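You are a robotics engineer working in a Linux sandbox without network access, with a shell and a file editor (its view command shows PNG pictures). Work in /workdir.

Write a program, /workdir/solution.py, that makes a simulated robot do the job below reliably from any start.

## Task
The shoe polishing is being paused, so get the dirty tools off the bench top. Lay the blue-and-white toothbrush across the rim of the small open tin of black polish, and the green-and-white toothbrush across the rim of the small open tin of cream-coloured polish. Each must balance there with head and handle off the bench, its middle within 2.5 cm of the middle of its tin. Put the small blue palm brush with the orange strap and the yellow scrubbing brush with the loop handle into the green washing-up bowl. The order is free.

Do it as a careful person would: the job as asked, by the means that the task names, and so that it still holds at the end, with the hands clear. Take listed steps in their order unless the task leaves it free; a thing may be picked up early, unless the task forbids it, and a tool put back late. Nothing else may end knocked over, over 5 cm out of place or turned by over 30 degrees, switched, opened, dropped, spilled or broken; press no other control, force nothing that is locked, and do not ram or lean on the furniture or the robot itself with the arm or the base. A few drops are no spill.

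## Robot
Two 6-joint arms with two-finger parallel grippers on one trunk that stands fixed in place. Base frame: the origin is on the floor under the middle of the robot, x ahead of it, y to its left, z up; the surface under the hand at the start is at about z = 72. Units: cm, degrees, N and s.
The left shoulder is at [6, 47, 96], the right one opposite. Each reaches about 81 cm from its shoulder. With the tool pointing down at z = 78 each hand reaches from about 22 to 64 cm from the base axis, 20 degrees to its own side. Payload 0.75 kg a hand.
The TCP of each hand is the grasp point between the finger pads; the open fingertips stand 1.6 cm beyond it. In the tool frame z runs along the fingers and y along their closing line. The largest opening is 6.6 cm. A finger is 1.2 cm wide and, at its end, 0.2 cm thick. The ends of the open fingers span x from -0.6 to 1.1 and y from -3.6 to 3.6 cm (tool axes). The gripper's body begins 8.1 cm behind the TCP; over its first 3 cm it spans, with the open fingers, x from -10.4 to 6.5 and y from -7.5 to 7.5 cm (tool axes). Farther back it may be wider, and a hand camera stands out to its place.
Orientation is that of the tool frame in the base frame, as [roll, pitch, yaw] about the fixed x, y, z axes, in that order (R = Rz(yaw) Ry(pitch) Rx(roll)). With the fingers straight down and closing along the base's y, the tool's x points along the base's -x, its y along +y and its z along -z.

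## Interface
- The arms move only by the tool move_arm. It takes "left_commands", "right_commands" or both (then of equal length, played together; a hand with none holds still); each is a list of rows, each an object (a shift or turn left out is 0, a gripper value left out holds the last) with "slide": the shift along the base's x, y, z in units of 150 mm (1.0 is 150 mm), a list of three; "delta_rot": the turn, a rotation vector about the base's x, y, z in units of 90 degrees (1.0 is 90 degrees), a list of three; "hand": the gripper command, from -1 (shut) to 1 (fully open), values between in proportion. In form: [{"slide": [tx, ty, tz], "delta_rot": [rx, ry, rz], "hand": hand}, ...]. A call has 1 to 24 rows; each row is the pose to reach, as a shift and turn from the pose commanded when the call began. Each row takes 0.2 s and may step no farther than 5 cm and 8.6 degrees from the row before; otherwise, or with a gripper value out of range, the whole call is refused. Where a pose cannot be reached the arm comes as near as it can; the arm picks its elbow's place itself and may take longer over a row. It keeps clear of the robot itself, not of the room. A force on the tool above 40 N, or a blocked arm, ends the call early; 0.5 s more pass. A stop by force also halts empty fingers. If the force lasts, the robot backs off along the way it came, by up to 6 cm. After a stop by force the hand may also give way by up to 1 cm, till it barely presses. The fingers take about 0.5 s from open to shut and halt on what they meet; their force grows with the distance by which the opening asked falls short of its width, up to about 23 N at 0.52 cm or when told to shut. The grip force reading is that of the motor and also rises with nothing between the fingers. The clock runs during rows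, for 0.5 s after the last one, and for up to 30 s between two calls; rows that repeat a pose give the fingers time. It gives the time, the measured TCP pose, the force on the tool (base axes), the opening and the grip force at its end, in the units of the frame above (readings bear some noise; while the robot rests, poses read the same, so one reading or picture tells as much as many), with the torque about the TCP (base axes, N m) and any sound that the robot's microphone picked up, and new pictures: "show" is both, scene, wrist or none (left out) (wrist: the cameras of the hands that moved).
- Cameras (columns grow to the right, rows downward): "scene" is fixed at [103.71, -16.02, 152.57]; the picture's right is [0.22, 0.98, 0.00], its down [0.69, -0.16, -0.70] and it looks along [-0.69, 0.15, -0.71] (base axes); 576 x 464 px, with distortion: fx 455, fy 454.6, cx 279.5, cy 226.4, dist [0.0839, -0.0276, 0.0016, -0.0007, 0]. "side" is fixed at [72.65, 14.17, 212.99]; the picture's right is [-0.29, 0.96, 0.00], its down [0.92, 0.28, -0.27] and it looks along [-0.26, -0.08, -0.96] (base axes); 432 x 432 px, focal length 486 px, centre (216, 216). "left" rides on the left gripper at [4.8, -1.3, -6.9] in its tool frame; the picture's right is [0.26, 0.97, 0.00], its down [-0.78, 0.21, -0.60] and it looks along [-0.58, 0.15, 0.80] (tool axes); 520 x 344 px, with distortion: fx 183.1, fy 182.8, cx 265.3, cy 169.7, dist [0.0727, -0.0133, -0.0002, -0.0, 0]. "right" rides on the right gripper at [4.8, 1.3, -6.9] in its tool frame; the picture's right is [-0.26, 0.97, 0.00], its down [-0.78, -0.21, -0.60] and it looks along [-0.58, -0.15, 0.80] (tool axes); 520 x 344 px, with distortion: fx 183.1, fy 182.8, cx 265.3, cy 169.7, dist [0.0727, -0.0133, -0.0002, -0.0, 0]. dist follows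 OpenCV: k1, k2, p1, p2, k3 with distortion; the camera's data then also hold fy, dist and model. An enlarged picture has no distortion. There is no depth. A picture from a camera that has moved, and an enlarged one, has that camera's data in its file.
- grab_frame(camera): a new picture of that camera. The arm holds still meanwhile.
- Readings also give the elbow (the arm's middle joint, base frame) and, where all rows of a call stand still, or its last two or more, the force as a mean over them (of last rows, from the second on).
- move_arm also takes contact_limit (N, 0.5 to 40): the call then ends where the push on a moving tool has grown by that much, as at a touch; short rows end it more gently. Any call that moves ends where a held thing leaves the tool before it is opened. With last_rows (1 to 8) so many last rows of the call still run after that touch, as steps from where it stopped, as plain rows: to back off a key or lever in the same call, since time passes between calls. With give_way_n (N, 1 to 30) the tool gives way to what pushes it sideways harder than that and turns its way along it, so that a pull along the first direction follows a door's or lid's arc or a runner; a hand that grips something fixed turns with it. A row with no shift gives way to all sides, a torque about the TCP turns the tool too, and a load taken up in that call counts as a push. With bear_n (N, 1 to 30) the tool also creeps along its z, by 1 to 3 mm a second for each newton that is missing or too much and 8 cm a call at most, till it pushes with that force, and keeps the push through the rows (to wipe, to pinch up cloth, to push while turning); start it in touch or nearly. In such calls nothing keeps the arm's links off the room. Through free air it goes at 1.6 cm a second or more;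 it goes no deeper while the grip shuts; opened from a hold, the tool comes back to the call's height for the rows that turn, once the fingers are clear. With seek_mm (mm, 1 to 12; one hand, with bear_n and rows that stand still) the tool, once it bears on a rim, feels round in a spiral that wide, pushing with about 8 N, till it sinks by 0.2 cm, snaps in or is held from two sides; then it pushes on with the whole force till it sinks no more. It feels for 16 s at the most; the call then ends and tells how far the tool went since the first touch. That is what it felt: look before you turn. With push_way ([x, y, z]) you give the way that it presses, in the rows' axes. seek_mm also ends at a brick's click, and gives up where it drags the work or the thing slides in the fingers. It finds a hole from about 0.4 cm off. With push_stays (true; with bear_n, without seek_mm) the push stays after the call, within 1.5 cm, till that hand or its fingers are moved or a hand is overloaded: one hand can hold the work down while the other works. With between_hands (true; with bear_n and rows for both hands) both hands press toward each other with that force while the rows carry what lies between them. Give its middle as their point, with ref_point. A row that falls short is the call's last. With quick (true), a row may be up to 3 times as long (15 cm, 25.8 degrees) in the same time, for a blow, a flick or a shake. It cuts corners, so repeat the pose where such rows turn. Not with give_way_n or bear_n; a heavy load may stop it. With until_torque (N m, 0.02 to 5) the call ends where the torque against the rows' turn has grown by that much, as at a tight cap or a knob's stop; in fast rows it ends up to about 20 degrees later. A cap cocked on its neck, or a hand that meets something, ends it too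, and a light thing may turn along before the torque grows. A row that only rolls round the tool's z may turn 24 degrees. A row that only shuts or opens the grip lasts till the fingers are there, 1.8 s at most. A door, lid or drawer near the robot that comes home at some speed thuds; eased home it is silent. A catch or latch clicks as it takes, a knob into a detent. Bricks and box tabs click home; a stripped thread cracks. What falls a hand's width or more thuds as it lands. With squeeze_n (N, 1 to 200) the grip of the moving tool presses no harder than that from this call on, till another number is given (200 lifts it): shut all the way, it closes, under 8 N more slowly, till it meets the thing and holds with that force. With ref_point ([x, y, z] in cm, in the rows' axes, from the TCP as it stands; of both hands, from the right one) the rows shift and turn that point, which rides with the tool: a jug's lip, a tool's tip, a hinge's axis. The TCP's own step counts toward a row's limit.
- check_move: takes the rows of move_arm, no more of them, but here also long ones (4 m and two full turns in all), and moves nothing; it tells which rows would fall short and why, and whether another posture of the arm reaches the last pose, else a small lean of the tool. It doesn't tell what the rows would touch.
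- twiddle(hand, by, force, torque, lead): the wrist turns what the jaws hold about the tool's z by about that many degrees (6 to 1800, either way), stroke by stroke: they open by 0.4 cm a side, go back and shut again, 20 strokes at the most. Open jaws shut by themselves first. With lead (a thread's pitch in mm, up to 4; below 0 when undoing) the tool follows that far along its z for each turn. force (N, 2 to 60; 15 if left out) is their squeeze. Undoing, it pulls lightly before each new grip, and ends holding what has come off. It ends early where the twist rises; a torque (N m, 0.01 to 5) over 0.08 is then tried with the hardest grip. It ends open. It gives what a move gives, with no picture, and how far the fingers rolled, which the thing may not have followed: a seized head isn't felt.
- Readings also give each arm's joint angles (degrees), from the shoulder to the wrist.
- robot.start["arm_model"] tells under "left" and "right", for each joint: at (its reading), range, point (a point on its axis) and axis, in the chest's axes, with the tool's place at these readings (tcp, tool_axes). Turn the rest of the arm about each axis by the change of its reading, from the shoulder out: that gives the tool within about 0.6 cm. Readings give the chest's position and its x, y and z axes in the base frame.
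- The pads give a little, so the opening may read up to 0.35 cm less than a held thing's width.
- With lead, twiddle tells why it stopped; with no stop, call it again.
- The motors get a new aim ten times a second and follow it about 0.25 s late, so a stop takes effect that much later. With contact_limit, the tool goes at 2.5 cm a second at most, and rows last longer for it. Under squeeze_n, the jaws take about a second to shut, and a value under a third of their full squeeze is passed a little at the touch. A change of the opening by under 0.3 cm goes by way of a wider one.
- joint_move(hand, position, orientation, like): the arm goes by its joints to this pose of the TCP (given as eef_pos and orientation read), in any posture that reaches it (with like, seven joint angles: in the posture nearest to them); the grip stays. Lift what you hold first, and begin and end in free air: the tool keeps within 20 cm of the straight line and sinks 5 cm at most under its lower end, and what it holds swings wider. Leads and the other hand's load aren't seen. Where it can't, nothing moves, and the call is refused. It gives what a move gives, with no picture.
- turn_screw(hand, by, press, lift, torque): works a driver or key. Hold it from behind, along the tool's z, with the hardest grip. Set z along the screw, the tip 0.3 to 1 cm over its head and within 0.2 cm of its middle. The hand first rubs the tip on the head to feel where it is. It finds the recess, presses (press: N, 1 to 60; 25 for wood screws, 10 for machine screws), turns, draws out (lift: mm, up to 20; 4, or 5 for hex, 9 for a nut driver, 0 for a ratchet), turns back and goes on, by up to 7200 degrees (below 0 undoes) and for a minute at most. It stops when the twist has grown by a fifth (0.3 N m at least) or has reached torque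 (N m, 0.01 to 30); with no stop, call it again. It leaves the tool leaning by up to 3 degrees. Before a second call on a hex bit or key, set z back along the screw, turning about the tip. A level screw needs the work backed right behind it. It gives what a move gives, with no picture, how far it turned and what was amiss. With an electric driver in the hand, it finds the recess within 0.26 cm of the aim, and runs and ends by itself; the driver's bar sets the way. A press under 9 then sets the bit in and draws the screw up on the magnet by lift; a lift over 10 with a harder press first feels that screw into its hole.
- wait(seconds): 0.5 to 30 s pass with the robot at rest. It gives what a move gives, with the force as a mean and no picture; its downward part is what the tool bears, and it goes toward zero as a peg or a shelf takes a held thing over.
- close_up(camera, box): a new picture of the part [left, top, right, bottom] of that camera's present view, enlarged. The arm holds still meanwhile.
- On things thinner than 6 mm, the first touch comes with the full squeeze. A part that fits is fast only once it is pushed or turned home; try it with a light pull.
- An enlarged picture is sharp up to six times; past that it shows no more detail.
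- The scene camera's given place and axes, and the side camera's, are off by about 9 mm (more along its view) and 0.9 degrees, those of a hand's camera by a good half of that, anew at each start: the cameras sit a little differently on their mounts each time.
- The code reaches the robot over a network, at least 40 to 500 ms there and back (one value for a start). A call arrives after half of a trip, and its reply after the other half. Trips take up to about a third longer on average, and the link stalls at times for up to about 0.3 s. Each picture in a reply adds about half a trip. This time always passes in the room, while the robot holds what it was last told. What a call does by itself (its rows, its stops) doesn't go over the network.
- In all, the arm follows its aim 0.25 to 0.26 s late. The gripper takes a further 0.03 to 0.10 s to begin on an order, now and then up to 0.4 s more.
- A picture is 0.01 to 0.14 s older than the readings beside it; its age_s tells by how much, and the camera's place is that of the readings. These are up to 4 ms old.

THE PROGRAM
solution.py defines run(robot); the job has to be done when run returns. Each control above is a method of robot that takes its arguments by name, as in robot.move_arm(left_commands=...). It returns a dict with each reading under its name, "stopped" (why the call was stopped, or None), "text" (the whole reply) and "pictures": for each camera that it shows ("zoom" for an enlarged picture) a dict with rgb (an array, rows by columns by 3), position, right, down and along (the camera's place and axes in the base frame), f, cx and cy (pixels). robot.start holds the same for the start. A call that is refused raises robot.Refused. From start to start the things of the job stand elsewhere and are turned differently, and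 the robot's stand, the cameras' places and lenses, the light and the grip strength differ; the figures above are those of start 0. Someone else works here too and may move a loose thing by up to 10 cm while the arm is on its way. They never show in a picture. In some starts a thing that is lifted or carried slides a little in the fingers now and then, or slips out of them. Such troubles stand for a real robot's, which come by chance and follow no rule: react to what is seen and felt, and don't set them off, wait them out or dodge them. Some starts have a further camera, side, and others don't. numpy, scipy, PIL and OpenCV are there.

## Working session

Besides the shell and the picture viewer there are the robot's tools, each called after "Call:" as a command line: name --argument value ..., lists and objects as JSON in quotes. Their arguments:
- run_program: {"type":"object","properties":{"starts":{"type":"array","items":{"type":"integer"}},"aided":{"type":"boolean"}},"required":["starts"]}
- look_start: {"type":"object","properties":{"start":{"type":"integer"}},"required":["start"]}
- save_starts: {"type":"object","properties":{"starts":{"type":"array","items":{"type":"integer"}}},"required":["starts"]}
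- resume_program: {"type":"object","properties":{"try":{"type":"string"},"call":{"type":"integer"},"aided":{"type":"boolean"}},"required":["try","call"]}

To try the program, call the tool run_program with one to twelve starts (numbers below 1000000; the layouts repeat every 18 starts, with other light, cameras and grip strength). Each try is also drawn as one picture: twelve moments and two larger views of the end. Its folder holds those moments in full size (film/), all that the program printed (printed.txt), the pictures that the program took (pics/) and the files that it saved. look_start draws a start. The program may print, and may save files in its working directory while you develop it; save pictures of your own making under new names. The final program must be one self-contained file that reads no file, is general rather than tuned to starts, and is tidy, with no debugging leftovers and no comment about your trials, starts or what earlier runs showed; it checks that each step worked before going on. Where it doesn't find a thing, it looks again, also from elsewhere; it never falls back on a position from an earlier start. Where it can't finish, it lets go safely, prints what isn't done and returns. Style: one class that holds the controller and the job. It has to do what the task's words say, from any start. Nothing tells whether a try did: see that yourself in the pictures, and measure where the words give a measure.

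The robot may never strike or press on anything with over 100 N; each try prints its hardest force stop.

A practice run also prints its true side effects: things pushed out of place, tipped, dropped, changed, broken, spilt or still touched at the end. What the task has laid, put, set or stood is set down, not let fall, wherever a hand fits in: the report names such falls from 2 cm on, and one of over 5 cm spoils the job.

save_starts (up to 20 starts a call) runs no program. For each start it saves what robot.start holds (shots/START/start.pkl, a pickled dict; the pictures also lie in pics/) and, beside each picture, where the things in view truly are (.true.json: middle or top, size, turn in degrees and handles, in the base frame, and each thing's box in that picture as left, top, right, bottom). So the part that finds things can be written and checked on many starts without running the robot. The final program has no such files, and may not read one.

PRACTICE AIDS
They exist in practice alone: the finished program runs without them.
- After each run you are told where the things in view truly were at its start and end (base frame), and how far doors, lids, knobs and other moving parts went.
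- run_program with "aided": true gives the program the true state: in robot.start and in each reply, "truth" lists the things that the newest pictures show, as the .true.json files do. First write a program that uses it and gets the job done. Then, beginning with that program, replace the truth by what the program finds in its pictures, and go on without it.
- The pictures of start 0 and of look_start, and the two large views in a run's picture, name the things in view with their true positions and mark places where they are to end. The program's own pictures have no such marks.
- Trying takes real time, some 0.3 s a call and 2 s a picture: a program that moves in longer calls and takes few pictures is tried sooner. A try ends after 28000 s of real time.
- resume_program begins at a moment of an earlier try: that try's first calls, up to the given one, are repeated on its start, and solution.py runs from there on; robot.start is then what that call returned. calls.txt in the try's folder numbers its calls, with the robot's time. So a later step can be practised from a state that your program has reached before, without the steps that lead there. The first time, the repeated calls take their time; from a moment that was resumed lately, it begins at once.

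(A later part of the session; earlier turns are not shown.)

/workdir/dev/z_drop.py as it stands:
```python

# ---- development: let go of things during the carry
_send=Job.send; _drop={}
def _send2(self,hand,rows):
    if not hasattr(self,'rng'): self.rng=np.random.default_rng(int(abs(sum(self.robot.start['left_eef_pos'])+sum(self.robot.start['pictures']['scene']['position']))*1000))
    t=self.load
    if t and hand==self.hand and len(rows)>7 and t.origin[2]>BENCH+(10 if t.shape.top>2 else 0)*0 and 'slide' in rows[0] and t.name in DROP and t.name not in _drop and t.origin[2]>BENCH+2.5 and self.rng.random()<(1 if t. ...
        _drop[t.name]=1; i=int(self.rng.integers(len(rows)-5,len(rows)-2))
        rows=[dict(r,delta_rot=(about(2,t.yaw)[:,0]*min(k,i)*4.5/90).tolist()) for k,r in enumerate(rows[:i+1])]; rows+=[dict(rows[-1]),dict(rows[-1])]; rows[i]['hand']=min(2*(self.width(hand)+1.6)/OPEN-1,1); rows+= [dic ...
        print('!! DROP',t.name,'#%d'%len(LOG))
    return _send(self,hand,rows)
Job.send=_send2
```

```bash
cd /workdir; sed -n 330,815p src/f_job.py
```

```text
    # -------------------------------------------------------------- choosing poses

    def clutter_gap(self, points):
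        i, j = (np.clip(np.rint(points[..., k] - c[0]), 0, len(c) - 1).astype(int) for k, c in enumerate(CELLS))
        return prism_distance(self.clutter[i, j], points[..., 2] - BENCH - CLUTTER_HEIGHT)

    def pose_cost(self, hand, tcp, axes, width, spared=(), carried=False):
        """Cost of tool poses for reach and clearance. The fingers may come close to spared things."""
        arm = posture(self.arms[hand], *self.as_read(hand, tcp, axes))
        cost = crowding(arm.margin, 2.5) + .3 * np.maximum(4 - arm.margin, 0) ** 2
        for at, turned in self.failed[hand]:
            cost += 15 * (np.linalg.norm(tcp - at, axis=1) < 3) * ((axes * turned).sum((1, 2)) > 2.9)
        ok = cost < BLOCKED
        if not ok.any():
            return cost
        fingers, body = hand_spheres(hand, width)
        if carried:
            points = (hull_points(self.load.shape) - self.grasp.tcp) @ self.grasp.axes
            body = np.vstack([body, np.c_[points, np.full(len(points), 1.0)]])
        spheres, n = np.vstack([fingers, body]), len(fingers)
        forearm = arm.wrist[ok, None] + np.array([[.15], [.3], [.45]]) * (arm.elbow - arm.wrist)[ok, None]
        points = np.concatenate([tcp[ok, None] + apply(axes[ok], spheres[:, :3]), forearm], 1).astype(np.float32)
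        radii = np.r_[spheres[:, 3], 3.6, 3.6, 3.6]
        finger_gap, body_gap = np.full(len(points), 9.0), (points[..., 2] - BENCH - radii)[:, n:].min(1)
        low, high = points.min((0, 1)), points.max((0, 1))
        for thing in self.standing():
            if np.linalg.norm(np.clip(thing.origin, low, high) - thing.origin) < sum(thing.shape.slabs[-1][::3]) + 7:
                gaps = distance_to(thing, points) - radii
                body_gap = np.minimum(body_gap, gaps[:, n:].min(1))
                if thing.name not in spared:
                    finger_gap = np.minimum(finger_gap, gaps[:, :n].min(1))
        clutter = np.clip(2 - (self.clutter_gap(points) - radii).min(1), 0, 4) ** 2
        stand_gap = (prism_distance(points[..., 0] - STAND[0], points[..., 2] - STAND[1]) - radii).min(1)
        cost[ok] += crowding(body_gap, 3) + crowding(finger_gap, 1.5) + crowding(stand_gap, 1.5) + .5 * clutter
        return cost

    def shun(self, tcp, axes, error):
        """Notes the pose at which an error arose, so that the next try goes another way."""
        self.failed[self.hand].append((tcp, axes))
        return error

    def way_cost(self, hand, tcp, axes, way, width, spared, limit=BLOCKED):
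        """The worst cost on a way to tool poses, given as (rise, retreat along the tool) pairs."""
        cost = np.zeros(len(tcp))
        for rise, back in way:
            ok = cost < limit
            if ok.any():
                at = tcp[ok] + rise * UP - back * axes[ok, :, 2]
                cost[ok] = np.maximum(cost[ok], self.pose_cost(hand, at, axes[ok], width, spared))
        return np.where(cost < limit, cost, BLOCKED + cost)

    def take_cost(self, hand, thing, tcp, axes):
        way = [(0, 0), (LOW, 0), (LOW, HIGH / 2), (LOW, HIGH), (2 * LOW, 0)]
        spared = {thing.name, GOALS[thing.name]} - {"bowl"}
        return self.way_cost(hand, tcp, axes, way, thing.shape.grip.opening, spared)

    def ways_to_take(self, hand, thing, awkward=False):
        """The best grasps by which a hand can take a thing, cheapest first."""
        ways = grasps(thing.shape, awkward)
        tcp, axes = map(np.array, zip(*[tool_pose(thing.origin, thing.yaw, way) for way in ways]))
        rolls = posture(self.arms[hand], tcp, axes).roll
        for way, cost, roll in zip(ways, self.take_cost(hand, thing, tcp, axes), rolls):
            way.cost, way.roll = way.cost + cost, roll
        return sorted((way for way in ways if way.cost < BLOCKED), key=lambda way: way.cost)[:80]

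    def spots(self, thing, goal):
        """Places for a thing in the bowl, on a tin or (with no goal) on the bare bench, with their costs."""
        if goal is None:
            x, y, yaws = grid(np.arange(EDGE + 7, 56, 3), span(39, 3), np.arange(0, 360, 30)).T
            origins = np.c_[x, y, np.full(len(x), BENCH)]
        elif goal is self.bowl:
            x, y, yaws = grid(span(9, 1.5), span(6, 1), np.arange(0, 360, 15)).T
            origins, yaws = placed(goal, np.c_[x, y, np.full(len(x), BOWL_FLOOR)]), yaws + goal.yaw
        else:
            yaws = np.arange(0, 360, 10)
            origins = goal.origin + goal.shape.top * UP - BALANCE * about(2, yaws)[..., 0]
        points = origins[:, None] + apply(about(2, yaws), hull_points(thing.shape))
        gap = np.full(len(origins), 9.0)
        for other in self.standing(but=thing):
            if other is not goal:
                gap = np.minimum(gap, distance_to(other, points).min(1))
        if goal is self.bowl:
            local = (points - goal.origin) @ about(2, goal.yaw)
            cost = crowding(np.minimum(gap, -box_distance(local, 12.8, 8.8, 4).max(1)), 1.6)
        elif goal:
            cost = crowding(gap + .5, 2.5) + np.clip(3 - self.clutter_gap(points).min(1), 0, 4) ** 2
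        else:
            gap = np.min([gap, self.clutter_gap(points).min(1), points[..., 0].min(1) - EDGE], axis=0)
            cost = crowding(gap - 1, 2.5) + BLOCKED * self.in_bowl(origins)
        ok = cost < BLOCKED
        return SimpleNamespace(goal=goal, origins=origins[ok], yaws=yaws[ok], cost=cost[ok])

    def lay_costs(self, hand, thing, spots, grasp, limit=BLOCKED):
        """The cost of setting a thing down at each spot; those over the limit aren't worked out."""
        tcp, axes = tool_pose(spots.origins, spots.yaws, grasp)
        cost = grasp.cost + spots.cost + ((posture(self.arms[hand], tcp, axes).roll - grasp.roll) / 110) ** 2
        ok = cost < limit
        top = self.hover_height(spots.goal)
        way = [(rise, 0) for rise in (0, top, 3, 6, 9, 13) if rise <= top]
        spared = () if spots.goal in (None, self.bowl) else (spots.goal.name,)
        cost[ok] += self.way_cost(hand, tcp[ok], axes[ok], way, thing.shape.grip.opening, spared + (thing.name,),
                                  (limit - cost)[ok])
        return np.where(ok, cost, BLOCKED + cost)

    def hover_height(self, goal):
        return goal.shape.top + 3 if goal is self.bowl else LOW + 1

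    def best_plan(self, thing, spots, ways):
        """The cheapest hand, grasp and spot, given each hand's grasps; None if there is none."""
        best, limit = None, BLOCKED
        for hand, grasp in sorted(((h, g) for h in ways for g in ways[h]), key=lambda way: way[1].cost):
            if grasp.cost < limit and len(spots.cost):
                cost = self.lay_costs(hand, thing, spots, grasp, limit)
                i = cost.argmin()
                if cost[i] < limit:
                    best = SimpleNamespace(hand=hand, grasp=grasp, goal=spots.goal, origin=spots.origins[i],
                                           yaw=spots.yaws[i], cost=cost[i])
                    limit = cost[i]
        return best

    def goal_spots(self, thing):
        """The spots at a thing's goal. In the bowl they leave room for a brush that is yet to come."""
        spots = self.spots(thing, self.things[GOALS[thing.name]])
        for other in self.standing(but=thing):
            if spots.goal is self.bowl and GOALS.get(other.name) == "bowl" and not other.done:
                theirs = self.spots(other, self.bowl)
                costs = np.full(len(theirs.cost), 20.0)
                for hand in SIDE:
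                    for grasp in self.ways_to_take(hand, other)[:10]:
                        costs = np.minimum(costs, self.lay_costs(hand, other, theirs, grasp, 20))
                points = spots.origins[:, None] + apply(about(2, spots.yaws), hull_points(thing.shape))
                room = np.full(len(spots.cost), 20.0)
                for i in np.argsort(costs)[:160]:
                    there = SimpleNamespace(**{**vars(other), "origin": theirs.origins[i], "yaw": theirs.yaws[i]})
                    room = np.minimum(room, costs[i] + crowding(distance_to(there, points).min(1), 1.5))
                spots.cost = spots.cost + room - room.min()
        return spots

    def relay_spots(self, thing, taker):
        """Spots on the bench from which the given hand can take a thing on to its goal."""
        spots, goal = self.spots(thing, None), self.goal_spots(thing)
        onward = np.full(len(spots.cost), BLOCKED)
        for grasp in grasps(thing.shape)[::3]:
            grasp.roll = 0
            cost = self.lay_costs(taker, thing, goal, grasp, 20).min(initial=BLOCKED)
            if cost < BLOCKED:
                tcp, axes = tool_pose(spots.origins, spots.yaws, grasp)
                onward = np.minimum(onward, cost + self.take_cost(taker, thing, tcp, axes))
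        spots.cost = spots.cost + onward
        return spots

    def plan(self, thing):
        """Straight to the goal if a hand can do that with room to spare, else by way of the bench."""
        self.map_clutter()
        ways = {hand: self.ways_to_take(hand, thing) for hand in SIDE}
        if not any(ways.values()):
            ways = {hand: self.ways_to_take(hand, thing, awkward=True) for hand in SIDE}
        best = self.best_plan(thing, self.goal_spots(thing), ways)
        if best is None or best.cost > 30:
            for giver, taker in (("left", "right"), ("right", "left")):
                if ways[giver]:
                    relay = self.best_plan(thing, self.relay_spots(thing, taker), {giver: ways[giver]})
                    if relay and (best is None or relay.cost + 15 < best.cost):
                        best = relay
        return best

    # -------------------------------------------------------------- moving

    def send(self, hand, rows):
        before = self.reading(hand)
        self.state = self.robot.move_arm(**{hand + "_commands": rows})
        after = self.reading(hand)
        self.drift(hand, np.linalg.norm(after[0] - before[0]) + .3 * np.linalg.norm(rotvec(after[1] @ before[1].T)))
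        if self.load and hand == self.hand:
            thing, (tcp, axes) = self.load, self.pose(hand)
            own = axes @ self.grasp.axes.T
            thing.origin, thing.yaw = tcp - own @ self.grasp.tcp, heading(own[:, 0])
            thing.lie = about(2, -thing.yaw) @ own
            if self.width(hand) < .4:
                self.let_go()
                thing.fell = True
                raise LookupError(thing)
        if self.state["stopped"]:
            raise RuntimeError(self.state["stopped"])

    def follow(self, hand, tcps, axes, pace=3.0):
        """Leads the tool along straight lines through poses."""
        steps = [self.reading(hand)]
        for tcp, turned in zip(*self.as_read(hand, np.reshape(tcps, (-1, 3)), np.reshape(axes, (-1, 3, 3)))):
            last, last_axes = steps[-1]
            turn = rotvec(turned @ last_axes.T)
            n = int(max(np.linalg.norm(tcp - last) / pace, np.linalg.norm(turn) / 7.5)) + 1
            steps += [(last + k * (tcp - last), rotation(k * turn) @ last_axes) for k in np.arange(1, n + 1) / n]
        steps += steps[-1:] * 2
        for i in range(0, len(steps) - 1, 22):
            base, base_axes = steps[i]
            self.send(hand, [{"slide": ((tcp - base) / 15).tolist(),
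                              "delta_rot": (rotvec(turned @ base_axes.T) / 90).tolist()}
                             for tcp, turned in steps[i + 1:i + 23]])

    def settle(self, hand, tcp, axes, within, tries=3):
        """Corrects until the tool is over a place, and not below it."""
        for _ in range(tries):
            now, turned = self.pose(hand)
            if np.hypot(*(tcp - now)[:2]) < within and now[2] > tcp[2] - .7 \
                    and np.linalg.norm(rotvec(axes @ turned.T)) < 2 + 2 * within:
                break
            self.follow(hand, [tcp[0], tcp[1], tcp[2] if now[2] < tcp[2] - .7 else now[2]], axes)

    def rise(self, hand, height):
        tcp, axes = self.pose(hand)
        self.follow(hand, tcp + height * UP, axes, pace=2.0)
        self.settle(hand, tcp + height * UP, axes, 1.0, tries=1)

    def travel(self, hand, tcp, axes):
        """Goes to a pose at the lowest height that is clear, turning the way that the wrist allows."""
        self.map_clutter()
        start, start_axes = self.pose(hand)
        change, tool = axes @ start_axes.T, self.arms[hand].tool
        spin = np.degrees(np.arctan2(change[1, 0] - change[0, 1], change[0, 0] + change[1, 1]))
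        tilt = rotvec(about(2, -spin) @ change)
        routes = []
        for turn in (spin, spin - np.copysign(360, spin)):
            count = max(np.linalg.norm(tcp - start) / 2.8, np.hypot(turn, np.linalg.norm(tilt)) / 6.5)
            share = np.linspace(0, 1, int(count) + 2)
            turned = about(2, share * turn) @ rotation(np.outer(share, tilt)) @ start_axes
            line = np.linspace(start, tcp, len(share))
            path = line + tool * (turned[..., 2] - np.linspace(start_axes[:, 2], axes[:, 2], len(share)))
            for height in np.arange(line[:, 2].min(), max(BENCH + 40, line[:, 2].max() + 1), 2.0):
                path = np.c_[path[:, :2], np.maximum(line[:, 2], height)]
                cost = self.pose_cost(hand, path - UP, turned, self.width(hand), carried=bool(self.load))
                routes.append((cost.max() + cost.mean() + .15 * height + abs(turn) / 90, path, turned))
        _, path, turned = min(routes, key=lambda route: route[0])
        if path[0, 2] > start[2] + .3:
            self.rise(hand, path[0, 2] - start[2])
        self.follow(hand, path[1:], turned[1:], pace=4.5)
        if path[-1, 2] > tcp[2] + .3:
            self.settle(hand, path[-1], axes, 1.0, tries=1)
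            self.follow(hand, tcp, axes)

    def lower(self, hand, tcp, axes, beyond):
        """Lowers the tool to a pose, and by as much as `beyond` past it, until it touches.

        Returns how high over the pose it touched, or None."""
        free_force, pressed = 5.0, 0
        for _ in range(40):
            now = self.pose(hand)[0]
            left = now[2] - tcp[2]
            if left + beyond < .15:
                break
            step = min(np.clip(left - 1.1, .35, 3.5), left + beyond)
            self.follow(hand, now - step * UP if pressed else tcp + (left - step) * UP, axes, pace=1.2)
            height, force = self.pose(hand)[0][2] - tcp[2], self.state[hand + "_ft_force"][2]
            stalled = left - height < .45 * step
            if stalled and "out of reach" in self.state["text"]:
                if height < .4:
                    break
                raise self.shun(tcp, axes, RuntimeError("the arm doesn't reach down far enough"))
            pressed = pressed + 1 if stalled and force > 7 else 0
            if not stalled and force < 11:
                free_force = max(free_force, force)
            elif force > (max(free_force + 2.5, 8.5) if step < 1 else 13) or pressed > 2:
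                self.relieve(hand)
                return height
        if self.state[hand + "_ft_force"][2] > 8.5:
            self.relieve(hand)
        return None

    def relieve(self, hand):
        """Eases the tool up until it no longer presses down."""
        for _ in range(4):
            force = self.state[hand + "_ft_force"][2]
            if force < -1:
                break
            tcp, axes = self.pose(hand)
            self.follow(hand, tcp + (force + 5) / 17 * UP, axes)

    def set_fingers(self, hand, width):
        self.send(hand, [{"hand": 2 * width / OPEN - 1}] * 2)

    def let_go(self):
        thing, self.load = self.load, None
        thing.lie = np.eye(3)
        self.reset(thing, [*thing.origin[:2], self.support(thing, thing.shape, thing.origin)], thing.yaw)

    def park(self, hand):
        self.travel(hand, np.array([33, 45 * SIDE[hand], BENCH + 34]), DOWN)

    def use(self, hand):
        """Makes a hand the working one, with the other out of its way."""
        if self.hand and self.hand != hand:
            self.park(self.hand)
        self.hand = hand

    # -------------------------------------------------------------- the job

    def pick(self, thing, plan):
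        hand, grasp, grip = plan.hand, plan.grasp, thing.shape.grip
        self.use(hand)
        self.set_fingers(hand, grip.opening)
        for back, allowed in ((HIGH, 4.0), (0, 1.2)):
            tcp, axes = tool_pose(thing.origin, thing.yaw, grasp)
            if self.take_cost(hand, thing, tcp[None], axes[None])[0] > grasp.cost + 8:
                raise RuntimeError(f"the way to the {thing.name} has changed")
            (self.travel if back else self.follow)(hand, tcp + LOW * UP - back * axes[:, 2], axes)
            if not self.look(hand, thing):
                raise self.shun(tcp, axes, LookupError(thing))
            now, turned = tool_pose(thing.origin, thing.yaw, grasp)
            if thing.shape.grip is not grip or np.hypot(*(now - tcp)[:2]) > allowed \
                    or np.linalg.norm(rotvec(turned @ axes.T)) > 8 * allowed:
                raise RuntimeError(f"the {thing.name} has moved")
        tcp, axes = now, turned
        self.settle(hand, tcp + 2 * UP, axes, .2, tries=4)
        to_floor = grip.point[2] - grip.past < .1
        touch = self.lower(hand, tcp, axes, 1.2 if to_floor else 0)
        if touch is not None and touch > min(grip.past + .45, 1.5):
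            raise self.shun(tcp, axes, RuntimeError(f"the fingers met something over the {thing.name}"))
        self.set_fingers(hand, 0)
        if abs(self.width(hand) - grip.width) > .6:
            raise self.shun(tcp, axes, RuntimeError(f"the fingers missed the {thing.name}"))
        thing.yaw += grasp.skew
        if thing.shape.pitch:
            level = SHAPES[thing.name]
            thing.origin[2] += thing.shape.level - level.level
            thing.lie, thing.shape = about(1, thing.shape.pitch), level
        self.load, self.grasp = thing, self.grasp_on(thing)
        self.rise(hand, LOW)

    def spot_for_load(self, goal):
        """The best spot for the held thing, as it now sits in the fingers."""
        thing, hand = self.load, self.hand
        self.map_clutter()
        self.grasp = self.grasp_on(thing)
        spots = self.goal_spots(thing) if goal else self.relay_spots(thing, "left" if hand == "right" else "right")
        plan = self.best_plan(thing, spots, {hand: [self.grasp]})
        if plan is None:
            raise RuntimeError(f"there is no clear place for the {thing.name}")
        return plan

    def set_down(self, plan):
        """Lowers the held thing from over its spot until it rests, lets go and draws back."""
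        thing, hand = self.load, self.hand
        tcp, axes = tool_pose(plan.origin, plan.yaw, self.grasp)
        self.settle(hand, tcp + 2 * UP, axes, .4)
        touch = self.lower(hand, tcp, axes, .9 if thing.shape.top < 2 else .4)
        if touch is not None and touch > 3:
            raise self.shun(tcp, axes, RuntimeError(f"the {thing.name} met something on its way down"))
        self.let_go()
        self.set_fingers(hand, min(thing.shape.grip.opening, self.width(hand) + 2.2))
        self.rise(hand, LOW + 1)

    def carry(self, goal):
        """Brings the held thing over its spot, and looks there whether the goal is where it was."""
        hand, found_anew = self.hand, False
        plan = self.spot_for_load(goal)
        for _ in range(5):
            tcp, axes = tool_pose(plan.origin, plan.yaw, self.grasp)
            self.travel(hand, tcp + self.hover_height(goal) * UP, axes)
            if goal is None:
                return plan
            cameras = self.fixed if goal is self.bowl else [hand] + self.fixed
            sure = any(self.look(camera, goal) for camera in cameras) or found_anew
            if not sure:
                self.park(hand)
                found_anew = self.find(goal)
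                if not found_anew:
                    break
            plan = self.spot_for_load(goal)
            now, turned = tool_pose(plan.origin, plan.yaw, self.grasp)
            if sure and np.hypot(*(now - tcp)[:2]) < 2.5 and np.linalg.norm(rotvec(turned @ axes.T)) < 20:
                return plan
        raise RuntimeError(f"the {goal.name} isn't where it was")

    def place(self, goal):
        thing = self.load
        self.set_down(self.carry(goal))
        found = self.look(self.hand, thing)
        thing.done = found and self.in_place(thing)
        thing.fell = thing.fell or not thing.done
        if not found:
            raise LookupError(thing)

    def in_place(self, thing):
        goal = self.things[GOALS[thing.name]]
        if goal is self.bowl:
            return bool(self.in_bowl(thing.origin))
        along, across, _ = (goal.origin - thing.origin) @ about(2, thing.yaw)
        return along < 1.4 and np.hypot(along, across) < 2.1

    def recover(self):
        """After a failed step: opens an empty hand and lifts the working one clear."""
        if self.hand:
            if not self.load and self.width(self.hand) < 3.5:
                self.set_fingers(self.hand, min(self.width(self.hand) + 2.4, OPEN))
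            if self.pose(self.hand)[0][2] < BENCH + 12:
                self.rise(self.hand, LOW)

    def put_away(self, thing):
        """Brings a thing to its goal, with new tries after whatever goes wrong."""
        goal, lost, trouble = self.things[GOALS[thing.name]], None, None
        for _ in range(8):
            try:
                if trouble:
                    self.recover()
                if not self.load:
                    for needed in (goal, thing):
                        if (needed.origin is None or needed is lost) and not self.find(needed):
                            thing.trouble = f"the {needed.name} can't be seen"
                            return
                    thing.done = self.in_place(thing)
                    if thing.done:
                        return
                    plan = self.plan(thing)
                    if plan is None:
                        if lost is thing:
                            thing.trouble = "no way to move it is clear"
                            return
                        raise LookupError(thing)
                    lost = None
                    self.pick(thing, plan)
                self.place(plan.goal)
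                trouble = None
                if thing.done:
                    return
            except LookupError as error:
                lost = error.args[0]
                trouble = f"the {lost.name} isn't where it was"
            except (RuntimeError, self.robot.Refused) as error:
                trouble = str(error)
        thing.trouble = trouble or "it doesn't stay in place"

    def give_up(self):
        """Sets a held thing down on the bare bench or, failing that, on whatever is under it."""
        thing, hand = self.load, self.hand
        plan = self.best_plan(thing, self.spots(thing, None), {hand: [self.grasp]})
        if plan:
            tcp, axes = tool_pose(plan.origin, plan.yaw, self.grasp)
            self.attempt(self.travel, hand, tcp + LOW * UP, axes)
        if self.load:
            tcp, axes = self.pose(hand)
            self.attempt(self.lower, hand, tcp + (BENCH - thing.origin[2]) * UP, axes, 2)
            self.let_go()
        self.recover()

    def attempt(self, step, *arguments):
        """Runs a step without which the job can go on."""
        try:
            step(*arguments)
        except LookupError as error:
            print(f"A step failed: the {error.args[0].name} isn't where it was.")
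        except (RuntimeError, self.robot.Refused) as error:
            print(f"A step failed: {error}.")

    def review(self):
        """Looks once more, with the hands out of the way, whether what is done has stayed so."""
        views = self.fixed_views()
        for name, goal in GOALS.items():
            thing = self.things[name]
            if thing.done:
                self.see(self.things[goal], views, 14)
                thing.done = self.in_place(thing) if self.see(thing, views, 14) or goal == "bowl" else False

    def run(self):
        self.survey()
        for hand in SIDE:
            self.attempt(self.park, hand)
            self.glance(self.grab(hand))
        things = [self.things[name] for name in GOALS]
        for _ in range(3):
            for thing in things:
                if not thing.done:
                    self.put_away(thing)
                if self.load:
                    self.attempt(self.give_up)
            if self.hand:
                self.attempt(self.park, self.hand)
            self.review()
            if all(thing.done for thing in things):
                break
        for thing in things:
            if not thing.done:
                print(f"Not done: the {thing.name} isn't at the {GOALS[thing.name]} ({thing.trouble}).")


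def run(robot):
    Job(robot).run()
```

```bash
cd /workdir; ls dev; cat dev/rp.py; cat dev/z_lean.py; cat dev/z_debug.py 2>/dev/null; cat dev/build.py; cat dev/fin.py
```

```text
a.png
all.py
an.py
b.png
base.py
build.py
c.png
cam.py
col.py
crops.py
ed.py
fin.py
fing.py
gr.py
gr2.py
hue.py
job0.pkl
job1.pkl
job10.pkl
job11.pkl
job12.pkl
job13.pkl
job14.pkl
job15.pkl
job16.pkl
job17.pkl
job2.pkl
job3.pkl
job4.pkl
job5.pkl
job6.pkl
job7.pkl
job8.pkl
job9.pkl
m_scene0.png
m_scene1.png
m_scene2.png
mc.pkl
mc.py
mc2.py
mont.py
mount.pkl
mv.py
o1.txt
o2.txt
off.py
pl.py
reg.pkl
reg.py
reg2.py
rp.py
sheet.py
t1.py
t10.py
t11.py
t12.py
t13.py
t14.py
t15.py
t16.py
t17.py
t18.py
t19.py
t2.py
t20.py
t3.py
t4.py
t5.py
t6.py
t7.py
t8.py
t9.py
tmp.py
tmpv.py
vw.py
z_debug.py
z_drop.py
z_lean.py
"""replay of logged searches"""
import off
from off import *
import glob,copy
def run_dir(a): return sorted(glob.glob(f'/workdir/runs/{a}*'))[-1] if not glob.glob(f'/workdir/runs/{a}') else f'/workdir/runs/{a}'
_c={}
def snaps(a):
    d=run_dir(a)
    if d not in _c: _c.clear(); _c[d]=pickle.load(open(d+'/snaps.pkl','rb')),pickle.load(open(d+'/log.pkl','rb'))[0][0][2]
    return _c[d]
def job(s,start):
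    J=Job(SimpleNamespace(start=start)); J.state=s['state']
    for n,t in s['things'].items():
        for k,v in t.items(): setattr(J.things[n],k,copy.deepcopy(v))
    J.estimate,J.covariance,J.hand,J.grasp,J.white,J.mounts=s['estimate'].copy(),s['covariance'].copy(),s['hand'],s['grasp'],s['white'],s['mounts']
    J.load=s['load'] and J.things[s['load']]
    return J
ALL=[]
_cs=off.colour_share
def _share(view,classes,known,model,fit,unseen):
    ALL.append(fit); return _cs(view,classes,known,model,fit,unseen)
off.colour_share=_share
if __name__=='__main__':
    ims=[];lab=[]
    for a in sys.argv[1:]:
        if ':' in a: d,a=a.split(':')
        S,start=snaps(d)
        for s in [s for s in S if s['call']==int(a) and s['thing']!='spray bottle'][:1]:
            J=job(s,start); t=J.things[s['thing']]; ALL.clear(); f=J.search(t,FALLEN[t.name][s['toppled']-1] if s.get('toppled') else SHAPES[t.name],s['view'],s['radius']); v=J.aligned(s['view']); k=J.unhidden(v,t)
            im=v.rgb[:,:,::-1].copy(); im[k==0]=im[k==0]//2+[70,0,70]; x=s['truth'].get(t.name)
            print(d,a,t.name,'FOUND' if f else 'none',['%s %.0f q%.2f v%.2f c%.2f'%(g.origin[:2]-x['centre'][:2],wrap(g.yaw-x['yaw'],t.shape.period or 1),g.quality,g.visible,g.colour) for g in ALL])
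            for g in ALL[::-1]: draw(im,v,g.shape,g,np.eye(3),(0,0,255) if g is f else (0,255,255),1)
            ims.append(im); lab.append(d+' #'+a)
    sheet(ims,'/workdir/dev/a.png',3,520,344,lab)

# ---- development: lay toothbrushes off the middle once, and force awkward grasps
_sd=Job.set_down; _off={}
def _rng(self):
    if not hasattr(self,'rng'): self.rng=np.random.default_rng(int(abs(sum(self.robot.start['left_eef_pos'])+sum(self.robot.start['pictures']['scene']['position']))*1000))
    return self.rng
def _sd2(self,plan):
    t=self.load
    if 'tooth' in t.name and t.name not in _off:
        _off[t.name]=1; d=_rng(self).choice([-1,1])*_rng(self).uniform(4,9); a=_rng(self).uniform(-2,2)
        plan.origin=plan.origin+about(2,plan.yaw)@[d,a,0]; print('!! OFF',t.name,'%.1f %.1f'%(d,a),'#%d'%len(LOG))
        tcp,axes=tool_pose(plan.origin,plan.yaw,self.grasp)
        self.follow(self.hand,tcp+4*UP,axes); self.follow(self.hand,tcp+.8*UP,axes)
        self.let_go(); self.set_fingers(self.hand,3.8); self.rise(self.hand,5); return
    return _sd(self,plan)
Job.set_down=_sd2
_g=grasps; _wt=Job.ways_to_take
def _wt2(self,hand,thing,awkward=False):
    global grasps
    if 'tooth' in thing.name or self.failed[hand].__len__()>2: return _wt(self,hand,thing,awkward)
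    if thing.name not in _off: _off[thing.name]=_rng(self).integers(4)
    kind=_off[thing.name]
    def g(model,awkward):
        out=[]
        for w,(flip,lean,roll,skew,shift) in zip(_g(model,True),grid([0,180],span(56,8),span(20,10),span(20,10),span(1,1))):
            if [abs(skew)==20 and abs(lean)>=48, abs(roll)==20 and abs(lean)>=32, abs(shift)==1 and abs(skew)==10 and abs(roll)==10 and abs(lean)>=32,abs(roll)==20 and abs(skew)==20][kind]: w.cost=w.cost*.3; out.append(w)
        return out
    grasps=g
    try: r=_wt(self,hand,thing,True)
    finally: grasps=_g
    return r
Job.ways_to_take=_wt2
_pk=Job.pick
def _pk2(self,t,p):
    if 'tooth' not in t.name: print('!! KIND',t.name,_off.get(t.name))
    return _pk(self,t,p)
Job.pick=_pk2

# ---- development logging
import pickle, traceback, functools, time
np.set_printoptions(suppress=True, precision=2, linewidth=220)
import builtins; _count={}
_F=open('dbg.txt','w',buffering=1)
def print(*a,**k):
    builtins.print(*a,file=_F)
    if str(a[0]).startswith(('!!','Not done','A step','REVIEW')) and _count.setdefault(str(a[0])[:2],[]).append(1) is None and len(_count[str(a[0])[:2]])<14: builtins.print(*a)
LOG=[]; TRUE={}; NOTES=[]
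_N={'washing up bowl':'bowl','blue palm brush':'palm brush','scrubbing brush':'scrubbing brush','tin of black polish':'black tin','tin of clear polish':'cream tin','shoe cleaner spray':'spray bottle'}
def _truth(r):
    for x in r.get('truth') or []:
        n=_N.get(x['name']) or (('blue toothbrush' if x['centre'][1]>0 else 'green toothbrush') if x['name']=='toothbrush' else None)
        if n and 'centre' in x: TRUE[n]=x
class Proxy:
    def __init__(s,r): s.r=r; s.start=r.start; s.Refused=r.Refused; LOG.append(('start',{},r.start)); _truth(r.start)
    def __getattr__(s,n):
        def call(**kw):
            r=getattr(s.r,n)(**kw); LOG.append((n,kw,r)); _truth(r)
            if n=='move_arm' and (VERBOSE or r['stopped']):
                h='left' if 'left_commands' in kw else 'right'; rows=kw[h+'_commands']
                print('      #%d t%.1f %s n%d d%s ->%s F%s w%.2f %s'%(len(LOG)-1,r['t'],h[0],len(rows),np.array(rows[-1].get('slide',[0,0,0]))*15,r[h+'_eef_pos'],r[h+'_ft_force'],r[h+'_gripper_width'],r['stopped'] or ''))
            return r
        return call
VERBOSE=True
def _wrap(name,after):
    f=getattr(Job,name)
    @functools.wraps(f)
    def g(self,*a,**k):
        try: r=f(self,*a,**k)
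        except (RuntimeError,LookupError) as e:
            if not getattr(e,'told',0): e.told=1; print('!! #%d'%(len(LOG)-1),name,('slipped' if name=='send' else 'lost') if isinstance(e,LookupError) else '',getattr(e.args[0],'name',e))
            raise
        if after: after(self,r,*a,**k)
        return r
    setattr(Job,name,g)
def _err(t):
    x=TRUE.get(t.name)
    return '' if not x else 'err %s %.0f tilt %s z %s'%(t.origin[:2]-x['centre'][:2],wrap(t.yaw-x['yaw'],t.shape.period or 1),x.get('tilt'),x['foot_top_z'])
def _note(self,t,view,ok): NOTES.append((len(LOG)-1,view.source,view.eye,view.axes,t.name,None if t.origin is None else t.origin.copy(),t.yaw,t.lie,ok))
def _reg(self,r,t,fit,may_have_moved):
    view=fit.view
    if may_have_moved or not r: print('  #%d seen'%(len(LOG)-1),view.source,t.name+('' if fit.shape is SHAPES[t.name] else ' TOPPLED%d'%fit.shape.pitch),fit.origin,'%.0f q%.2f v%.2f c%.2f'%(fit.yaw,fit.quality,fit.visible,fit.colour),'' if r else 'GATED',_err(t),self.estimate[self.slots[view.source]])
    NOTES.append((len(LOG)-1,view.source,view.eye,view.axes,t.name,fit.origin.copy(),fit.yaw,getattr(fit,'lie',np.eye(3)),may_have_moved))
_wrap('register',_reg)
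_wrap('search',lambda s,r,t,m,v,*a,**k: r or t.name=='spray bottle' or print('  #%d NOT SEEN'%(len(LOG)-1),v.source,t.name,a))
def _load(s,v,cam):
    if s.load:
        print('  #%d load'%(len(LOG)-1),cam,'at',s.load.origin,'w',s.width(s.hand),_err(s.load)); _note(s,s.load,s.aligned(v),False)
_wrap('grab',_load)
def _plan(s,p,t): print('!! no plan',t.name) if not p else print('PLAN',t.name,p.hand,p.goal and p.goal.name,'cost %.1f take %.1f'%(p.cost,p.grasp.cost),p.grasp.tcp,p.grasp.axes[:,2],p.origin,'%.0f'%p.yaw)
_wrap('plan',_plan)
_wrap('spot_for_load',lambda s,p,g: print('  spot cost %.1f'%p.cost,p.origin,'%.0f'%p.yaw))
_wrap('lower',lambda s,r,*a,**k: print('  #%d touch'%(len(LOG)-1),r))
_wrap('pick',lambda s,r,*a: print('  picked, width',s.width(s.hand)))
_wrap('put_away',lambda s,r,t: print('== #%d'%(len(LOG)-1),t.name,'done' if t.done else 'NOT DONE','t',s.state['t'],'cpu %.0f'%time.process_time()))
_wrap('review',lambda s,r: print('REVIEW',[n for n in GOALS if not s.things[n].done]))
for _n in ('send','place','find','recover','set_down'): _wrap(_n,None)
def run(robot):
    try: Job(Proxy(robot)).run()
    except Exception: print('!!',traceback.format_exc())
    pickle.dump((LOG,NOTES),open('log.pkl','wb'))
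import copy
SNAPS=[]
def _snap(name):
    f=getattr(Job,name)
    def g(self,*a,**k):
        st={k2:v for k2,v in self.state.items() if k2 not in ('pictures','text','truth')}
        view=[x for x in a if hasattr(x,'rgb')][0]
        SNAPS.append(dict(call=len(LOG)-1,fn=name,thing=(a[0].name if name=='search' else self.load.name),radius=(a[3] if len(a)>3 else k.get('radius')),toppled=[m is a[1] for m in [SHAPES[a[0].name]]+FALLEN.get(a[0].name,[])].index(True),view=view,state=st,
          things={n:{k3:copy.deepcopy(v) for k3,v in vars(t).items() if k3!='shape'} for n,t in self.things.items()},estimate=self.estimate.copy(),covariance=self.covariance.copy(),hand=self.hand,load=self.load and self.load.name,grasp=copy.deepcopy(self.grasp),white=self.white,mounts=self.mounts,truth=copy.deepcopy(TRUE)))
        return f(self,*a,**k)
    setattr(Job,name,g)
_snap('search')
_run=run
def run(robot):
    _run(robot); pickle.dump(SNAPS,open('snaps.pkl','wb'))
import sys
s=''.join(open(f'/workdir/src/{n}.py').read() for n in ('a_head','b_geom','c_models','d_vision','e_plan','f_job'))
if 'debug' in sys.argv: s+=open('/workdir/dev/z_debug.py').read()
if 'drop' in sys.argv: s+='\nDROP=%r\n'%sys.argv[sys.argv.index('drop')+1].split(',')+open('/workdir/dev/z_drop.py').read()
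if 'lean' in sys.argv: s+=open('/workdir/dev/z_lean.py').read()
open('/workdir/solution.py','w').write(s); compile(s,'s','exec'); print(s.count('\n'),'lines')
from off import *
import glob,re
for pat in sys.argv[1:]:
  for d in sorted(glob.glob(f'/workdir/runs/{pat}*'),key=lambda s:(s.split('_')[0],int(s.split('start')[1]))):
    L,N=pickle.load(open(d+'/log.pkl','rb')); T={}
    for k,(n,kw,r) in enumerate(L):
        for x in r.get('truth') or []:
            if 'centre' in x and tname(x): T[tname(x)]=x
    s=''
    for n in ('blue toothbrush','green toothbrush'):
        e=(np.array(T[GOALS[n]]['centre'])-T[n]['centre'])@about(2,T[n]['yaw']); s+='  %s tilt %2d'%(e[:2],T[n]['tilt'])
    F=max(np.linalg.norm(r[h+'_ft_force']) for n,kw,r in L for h in SIDE if h+'_ft_force' in r)
    print(d.split('/')[-1],s,'F %.0f'%F)
```

```bash
cd /workdir; ls runs | tail -12; grep -n -i "err\|moved\|no clear" runs/016_start7/dbg.txt | head -20; grep -n -i "err\|moved\|no clear" runs/016_start0/dbg.txt | head -30
```

```text
013_start44
014_start34
014_start36
015_start34
016_start0
016_start1
016_start10
016_start12
016_start15
016_start5
016_start7
016_start8
1:  #0 seen scene bowl [38.    3.78 72.  ] 14 q0.80 v1.00 c1.00  err [-0.    1.78] -2 tilt 0 z [72.0, 87.0] [0. 0. 0. 0. 0. 0.]
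2:  #0 seen scene scrubbing brush [ 30.77 -40.14  72.  ] 340 q0.93 v1.00 c0.99  err [0.37 2.96] 2 tilt 0 z [72.0, 80.4] [0. 0. 0. 0. 0. 0.]
3:  #0 seen scene palm brush [27.17 36.91 72.  ] 148 q0.91 v1.00 c0.99  err [-0.13  1.91] 1 tilt 0 z [72.0, 74.9] [0. 0. 0. 0. 0. 0.]
4:  #0 seen scene blue toothbrush [40.98 36.56 72.  ] 270 q0.88 v1.00 c1.00  err [-0.02  1.86] 0 tilt 0 z [72.0, 73.7] [0. 0. 0. 0. 0. 0.]
5:  #0 seen scene green toothbrush [ 46.77 -26.11  72.  ] 270 q0.81 v1.00 c0.98  err [-0.03  2.59] 0 tilt 0 z [72.0, 73.7] [0. 0. 0. 0. 0. 0.]
6:  #0 seen scene black tin [49.05 34.09 72.  ] 0 q0.77 v1.00 c0.95  err [0.05 1.59] 0 tilt 0 z [72.0, 74.0] [0. 0. 0. 0. 0. 0.]
7:  #0 seen scene cream tin [ 60.42 -20.24  72.  ] 0 q0.94 v1.00 c1.00  err [-0.28  2.36] 0 tilt 0 z [72.0, 74.0] [0. 0. 0. 0. 0. 0.]
10:  #4 seen right spray bottle [ 57.96 -51.08  72.  ] 119 q0.66 v1.00 c0.88  err [ 0.96 -0.08] 9 tilt 0 z [72.0, 94.5] [-0.72 -1.19 -0.45  0.    0.02 -0.02]
15:  #7 seen left palm brush [27.41 34.79 72.  ] 145 q0.90 v1.00 c0.98  err [0.07 0.01] -1 tilt 0 z [72.0, 74.9] [ 0.73 -0.17 -0.64 -0.07  0.12 -0.02]
17:  #9 seen left palm brush [27.41 34.88 72.  ] 145 q0.89 v0.94 c1.00  err [ 0.09 -0.09] -2 tilt 0 z [72.0, 74.9] [ 0.42 -0.23 -0.46 -0.07  0.15 -0.01]
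25:  #14 seen left palm brush [27.53 34.73 72.  ] 144 q0.90 v1.00 c0.97  err [0.01 0.11] -2 tilt 0 z [72.0, 74.9] [ 0.77  0.01 -0.52 -0.07  0.16 -0.01]
27:  #16 seen left palm brush [27.57 34.67 72.  ] 150 q0.89 v0.92 c1.00  err [ 0.07 -0.01] -1 tilt 0 z [72.0, 74.9] [ 0.49 -0.3  -0.75 -0.12  0.19 -0.01]
36:  #22 seen left palm brush [27.65 34.7  72.  ] 145 q0.90 v1.00 c0.98  err [-0.02  0.1 ] -1 tilt 0 z [72.0, 74.9] [ 0.65  0.06 -0.8  -0.14  0.2  -0.01]
38:  #24 seen left palm brush [27.68 34.51 72.  ] 150 q0.88 v0.90 c0.99  err [ 0.04 -0.02] -1 tilt 0 z [72.0, 74.9] [ 0.34 -0.31 -1.13 -0.21  0.24 -0.02]
50:  #32 seen left palm brush [27.4  34.91 72.  ] 148 q0.89 v1.00 c0.97  err [0.04 0.13] -1 tilt 0 z [72.0, 74.9] [ 0.   -0.66 -1.02 -0.1   0.13 -0.04]
52:  #34 seen left palm brush [27.27 34.73 72.  ] 149 q0.91 v1.00 c0.98  err [-0.05  0.15] -0 tilt 0 z [72.0, 74.9] [-0.16 -0.29 -1.23 -0.01  0.19 -0.09]
71:  #50 load scene at [34.17  5.1  90.23] w 4.48 err [ 0.17 -0.8 ] -12 tilt 8 z [89.6, 93.3]
72:  #50 seen scene bowl [38.01  2.05 72.  ] 15 q0.81 v0.80 c1.00  err [0.06 0.05] -0 tilt 0 z [72.0, 87.0] [-0.53 -0.15  0.55  0.31 -0.59  0.62]
87:  #63 seen left palm brush [34.53  6.24 72.5 ] 26 q0.96 v0.91 c1.00  err [0.43 0.34] 0 tilt 0 z [72.4, 75.3] [-0.15 -0.25 -1.09 -0.01  0.1  -0.05]
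95:  #68 seen right scrubbing brush [ 30.11 -44.19  72.  ] 336 q0.92 v0.74 c1.00  err [ 0.24 -0.14] 0 tilt 0 z [72.0, 80.4] [-1.35 -1.87  0.42  0.34 -0.07 -0.09]
1:  #0 seen scene bowl [38.92 -3.69 72.  ] -4 q0.83 v1.00 c1.00  err [ 0.12 -0.69] 1 tilt 0 z [72.0, 87.0] [0. 0. 0. 0. 0. 0.]
2:  #0 seen scene scrubbing brush [ 33.51 -34.25  72.  ] 315 q0.93 v1.00 c0.99  err [ 0.81 -0.65] 2 tilt 0 z [72.0, 80.4] [0. 0. 0. 0. 0. 0.]
3:  #0 seen scene palm brush [34.21 38.97 72.  ] 155 q0.91 v1.00 c1.00  err [ 0.21 -1.13] 3 tilt 0 z [72.0, 74.9] [0. 0. 0. 0. 0. 0.]
4:  #0 seen scene blue toothbrush [41.85 25.08 72.  ] 271 q0.88 v1.00 c1.00  err [ 0.25 -0.82] 1 tilt 0 z [72.0, 73.7] [0. 0. 0. 0. 0. 0.]
5:  #0 seen scene green toothbrush [ 43.76 -40.55  72.  ] 271 q0.77 v1.00 c0.80  err [ 0.86 -0.45] 1 tilt 0 z [72.0, 73.7] [0. 0. 0. 0. 0. 0.]
6:  #0 seen scene black tin [48.16 37.31 72.  ] 0 q0.77 v1.00 c0.92  err [ 0.16 -0.99] 0 tilt 0 z [72.0, 74.0] [0. 0. 0. 0. 0. 0.]
7:  #0 seen scene cream tin [ 55.04 -29.54  72.  ] 0 q0.93 v1.00 c1.00  err [ 0.74 -0.34] 0 tilt 0 z [72.0, 74.0] [0. 0. 0. 0. 0. 0.]
10:  #4 seen right spray bottle [ 57.54 -51.7   72.  ] 121 q0.69 v1.00 c0.88  err [ 0.54 -0.7 ] 11 tilt 0 z [72.0, 94.5] [ 0.02 -1.72 -1.02  0.04  0.01 -0.  ]
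15:  #7 seen left palm brush [34.14 40.15 72.  ] 155 q0.87 v1.00 c0.98  err [0.18 0.05] 3 tilt 0 z [72.0, 74.9] [-0.29  0.33 -0.82  0.03 -0.02 -0.01]
17:  #9 seen left palm brush [34.27 39.98 72.  ] 152 q0.90 v1.00 c0.98  err [ 0.24 -0.07] 2 tilt 0 z [72.0, 74.9] [-0.52  0.06 -0.49  0.    0.03 -0.03]
31:  #20 load scene at [31.11 -5.53 89.08] w 4.9 err [0.11 0.07] -8 tilt 2 z [88.9, 92.1]
32:  #20 seen scene bowl [38.7  -2.91 72.  ] -4 q0.82 v0.82 c1.00  err [ 0.04 -0.04] 1 tilt 0 z [72.0, 87.0] [ 0.16  0.1  -0.43  0.03  0.01  0.12]
52:  #38 seen left palm brush [30.9  -5.64 72.5 ] 39 q0.95 v1.00 c0.98  err [-0.   -0.04] 6 tilt 0 z [72.4, 75.3] [-0.46  0.1  -0.23  0.01  0.02 -0.02]
61:  #44 seen right scrubbing brush [ 32.7 -33.5  72. ] 314 q0.90 v0.89 c1.00  err [0.15 0.06] 1 tilt 0 z [72.0, 80.4] [-0.03 -1.61 -0.94  0.08 -0.02 -0.02]
63:  #46 seen right scrubbing brush [ 32.73 -33.72  72.  ] 314 q0.86 v0.78 c1.00  err [ 0.08 -0.02] 1 tilt 0 z [72.0, 80.4] [-0.17 -1.42 -0.82  0.12  0.01 -0.03]
81:  #61 load scene at [41.59 -3.39 89.58] w 2.2 err [ 0.49 -0.39] 0 tilt 4 z [89.9, 98.8]
82:  #61 seen scene bowl [38.62 -2.97 72.  ] -5 q0.81 v0.88 c1.00  err [-0.11 -0.03] 0 tilt 0 z [72.0, 87.0] [ 0.08  0.16 -0.48  0.02  0.    0.14]
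99:  #76 seen right scrubbing brush [41.56 -3.66 72.5 ] 145 q0.91 v0.71 c0.93  err [ 0.76 -0.66] 0 tilt 0 z [72.4, 80.8] [-0.08 -1.06 -0.57  0.05  0.01 -0.02]
107:  #82 seen left blue toothbrush [41.82 25.71 72.  ] 270 q0.86 v0.93 c0.98  err [ 0.11 -0.08] 0 tilt 0 z [72.0, 73.7] [-0.32  0.51 -0.05 -0.04  0.01 -0.02]
109:  #84 seen left blue toothbrush [41.67 25.7  72.  ] 270 q0.88 v0.81 c1.00  err [ 0.09 -0.14] 0 tilt 0 z [72.0, 73.7] [-0.6   0.43 -0.11 -0.05  0.06 -0.03]
127:  #99 load left at [48.29 37.65 79.  ] w 1.24 err [ 0.09 -0.15] 0 tilt 2 z [79.0, 80.7]
128:  #99 seen left black tin [48.16 38.22 72.  ] -0 q0.70 v0.60 c0.74  err [ 0.13 -0.06] -0 tilt 0 z [72.0, 74.0] [-0.56  0.44 -0.11 -0.05  0.05 -0.03]
136:  #105 seen left blue toothbrush [49.87 29.51 72.  ] -70 q0.71 v0.89 c0.85  err [0.17 0.01] -0 tilt 8 z [71.9, 76.2] [-0.54  0.42 -0.1  -0.05  0.05 -0.02]
142:  #109 seen left blue toothbrush TOPPLED11 [49.69 29.3  72.  ] -70 q0.85 v0.73 c1.00  err [-0.01 -0.2 ] -0 tilt 8 z [71.9, 76.2] [-0.49  0.38 -0.09 -0.03  0.04 -0.02]
143:!! #109 pick  the blue toothbrush has moved
148:  #112 seen left blue toothbrush TOPPLED11 [49.7  29.38 72.  ] 290 q0.85 v0.78 c1.00  err [ 0.04 -0.13] -1 tilt 8 z [71.9, 76.2] [-0.21  0.19 -0.31 -0.02  0.06 -0.01]
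151:  #114 seen left blue toothbrush TOPPLED11 [49.73 29.22 72.  ] -71 q0.86 v0.77 c1.00  err [ 0.03 -0.25] -1 tilt 8 z [71.9, 76.2] [-0.6   0.03 -0.39 -0.02  0.09 -0.  ]
167:  #127 load left at [49.12 37.79 80.57] w 1.21 err [ 0.32 -0.21] -1 tilt 7 z [78.9, 82.6]
168:  #127 seen left black tin [47.99 38.15 72.  ] -0 q0.70 v0.53 c1.00  err [ 0.05 -0.11] -0 tilt 0 z [72.0, 74.0] [-0.67 -0.13 -0.53  0.03  0.09 -0.03]
181:  #137 seen left blue toothbrush [47.95 38.01 74.  ] -40 q0.86 v0.81 c1.00  err [-0.15  0.01] -0 tilt 4 z [73.9, 75.7] [-0.65 -0.13 -0.51  0.03  0.08 -0.03]
```

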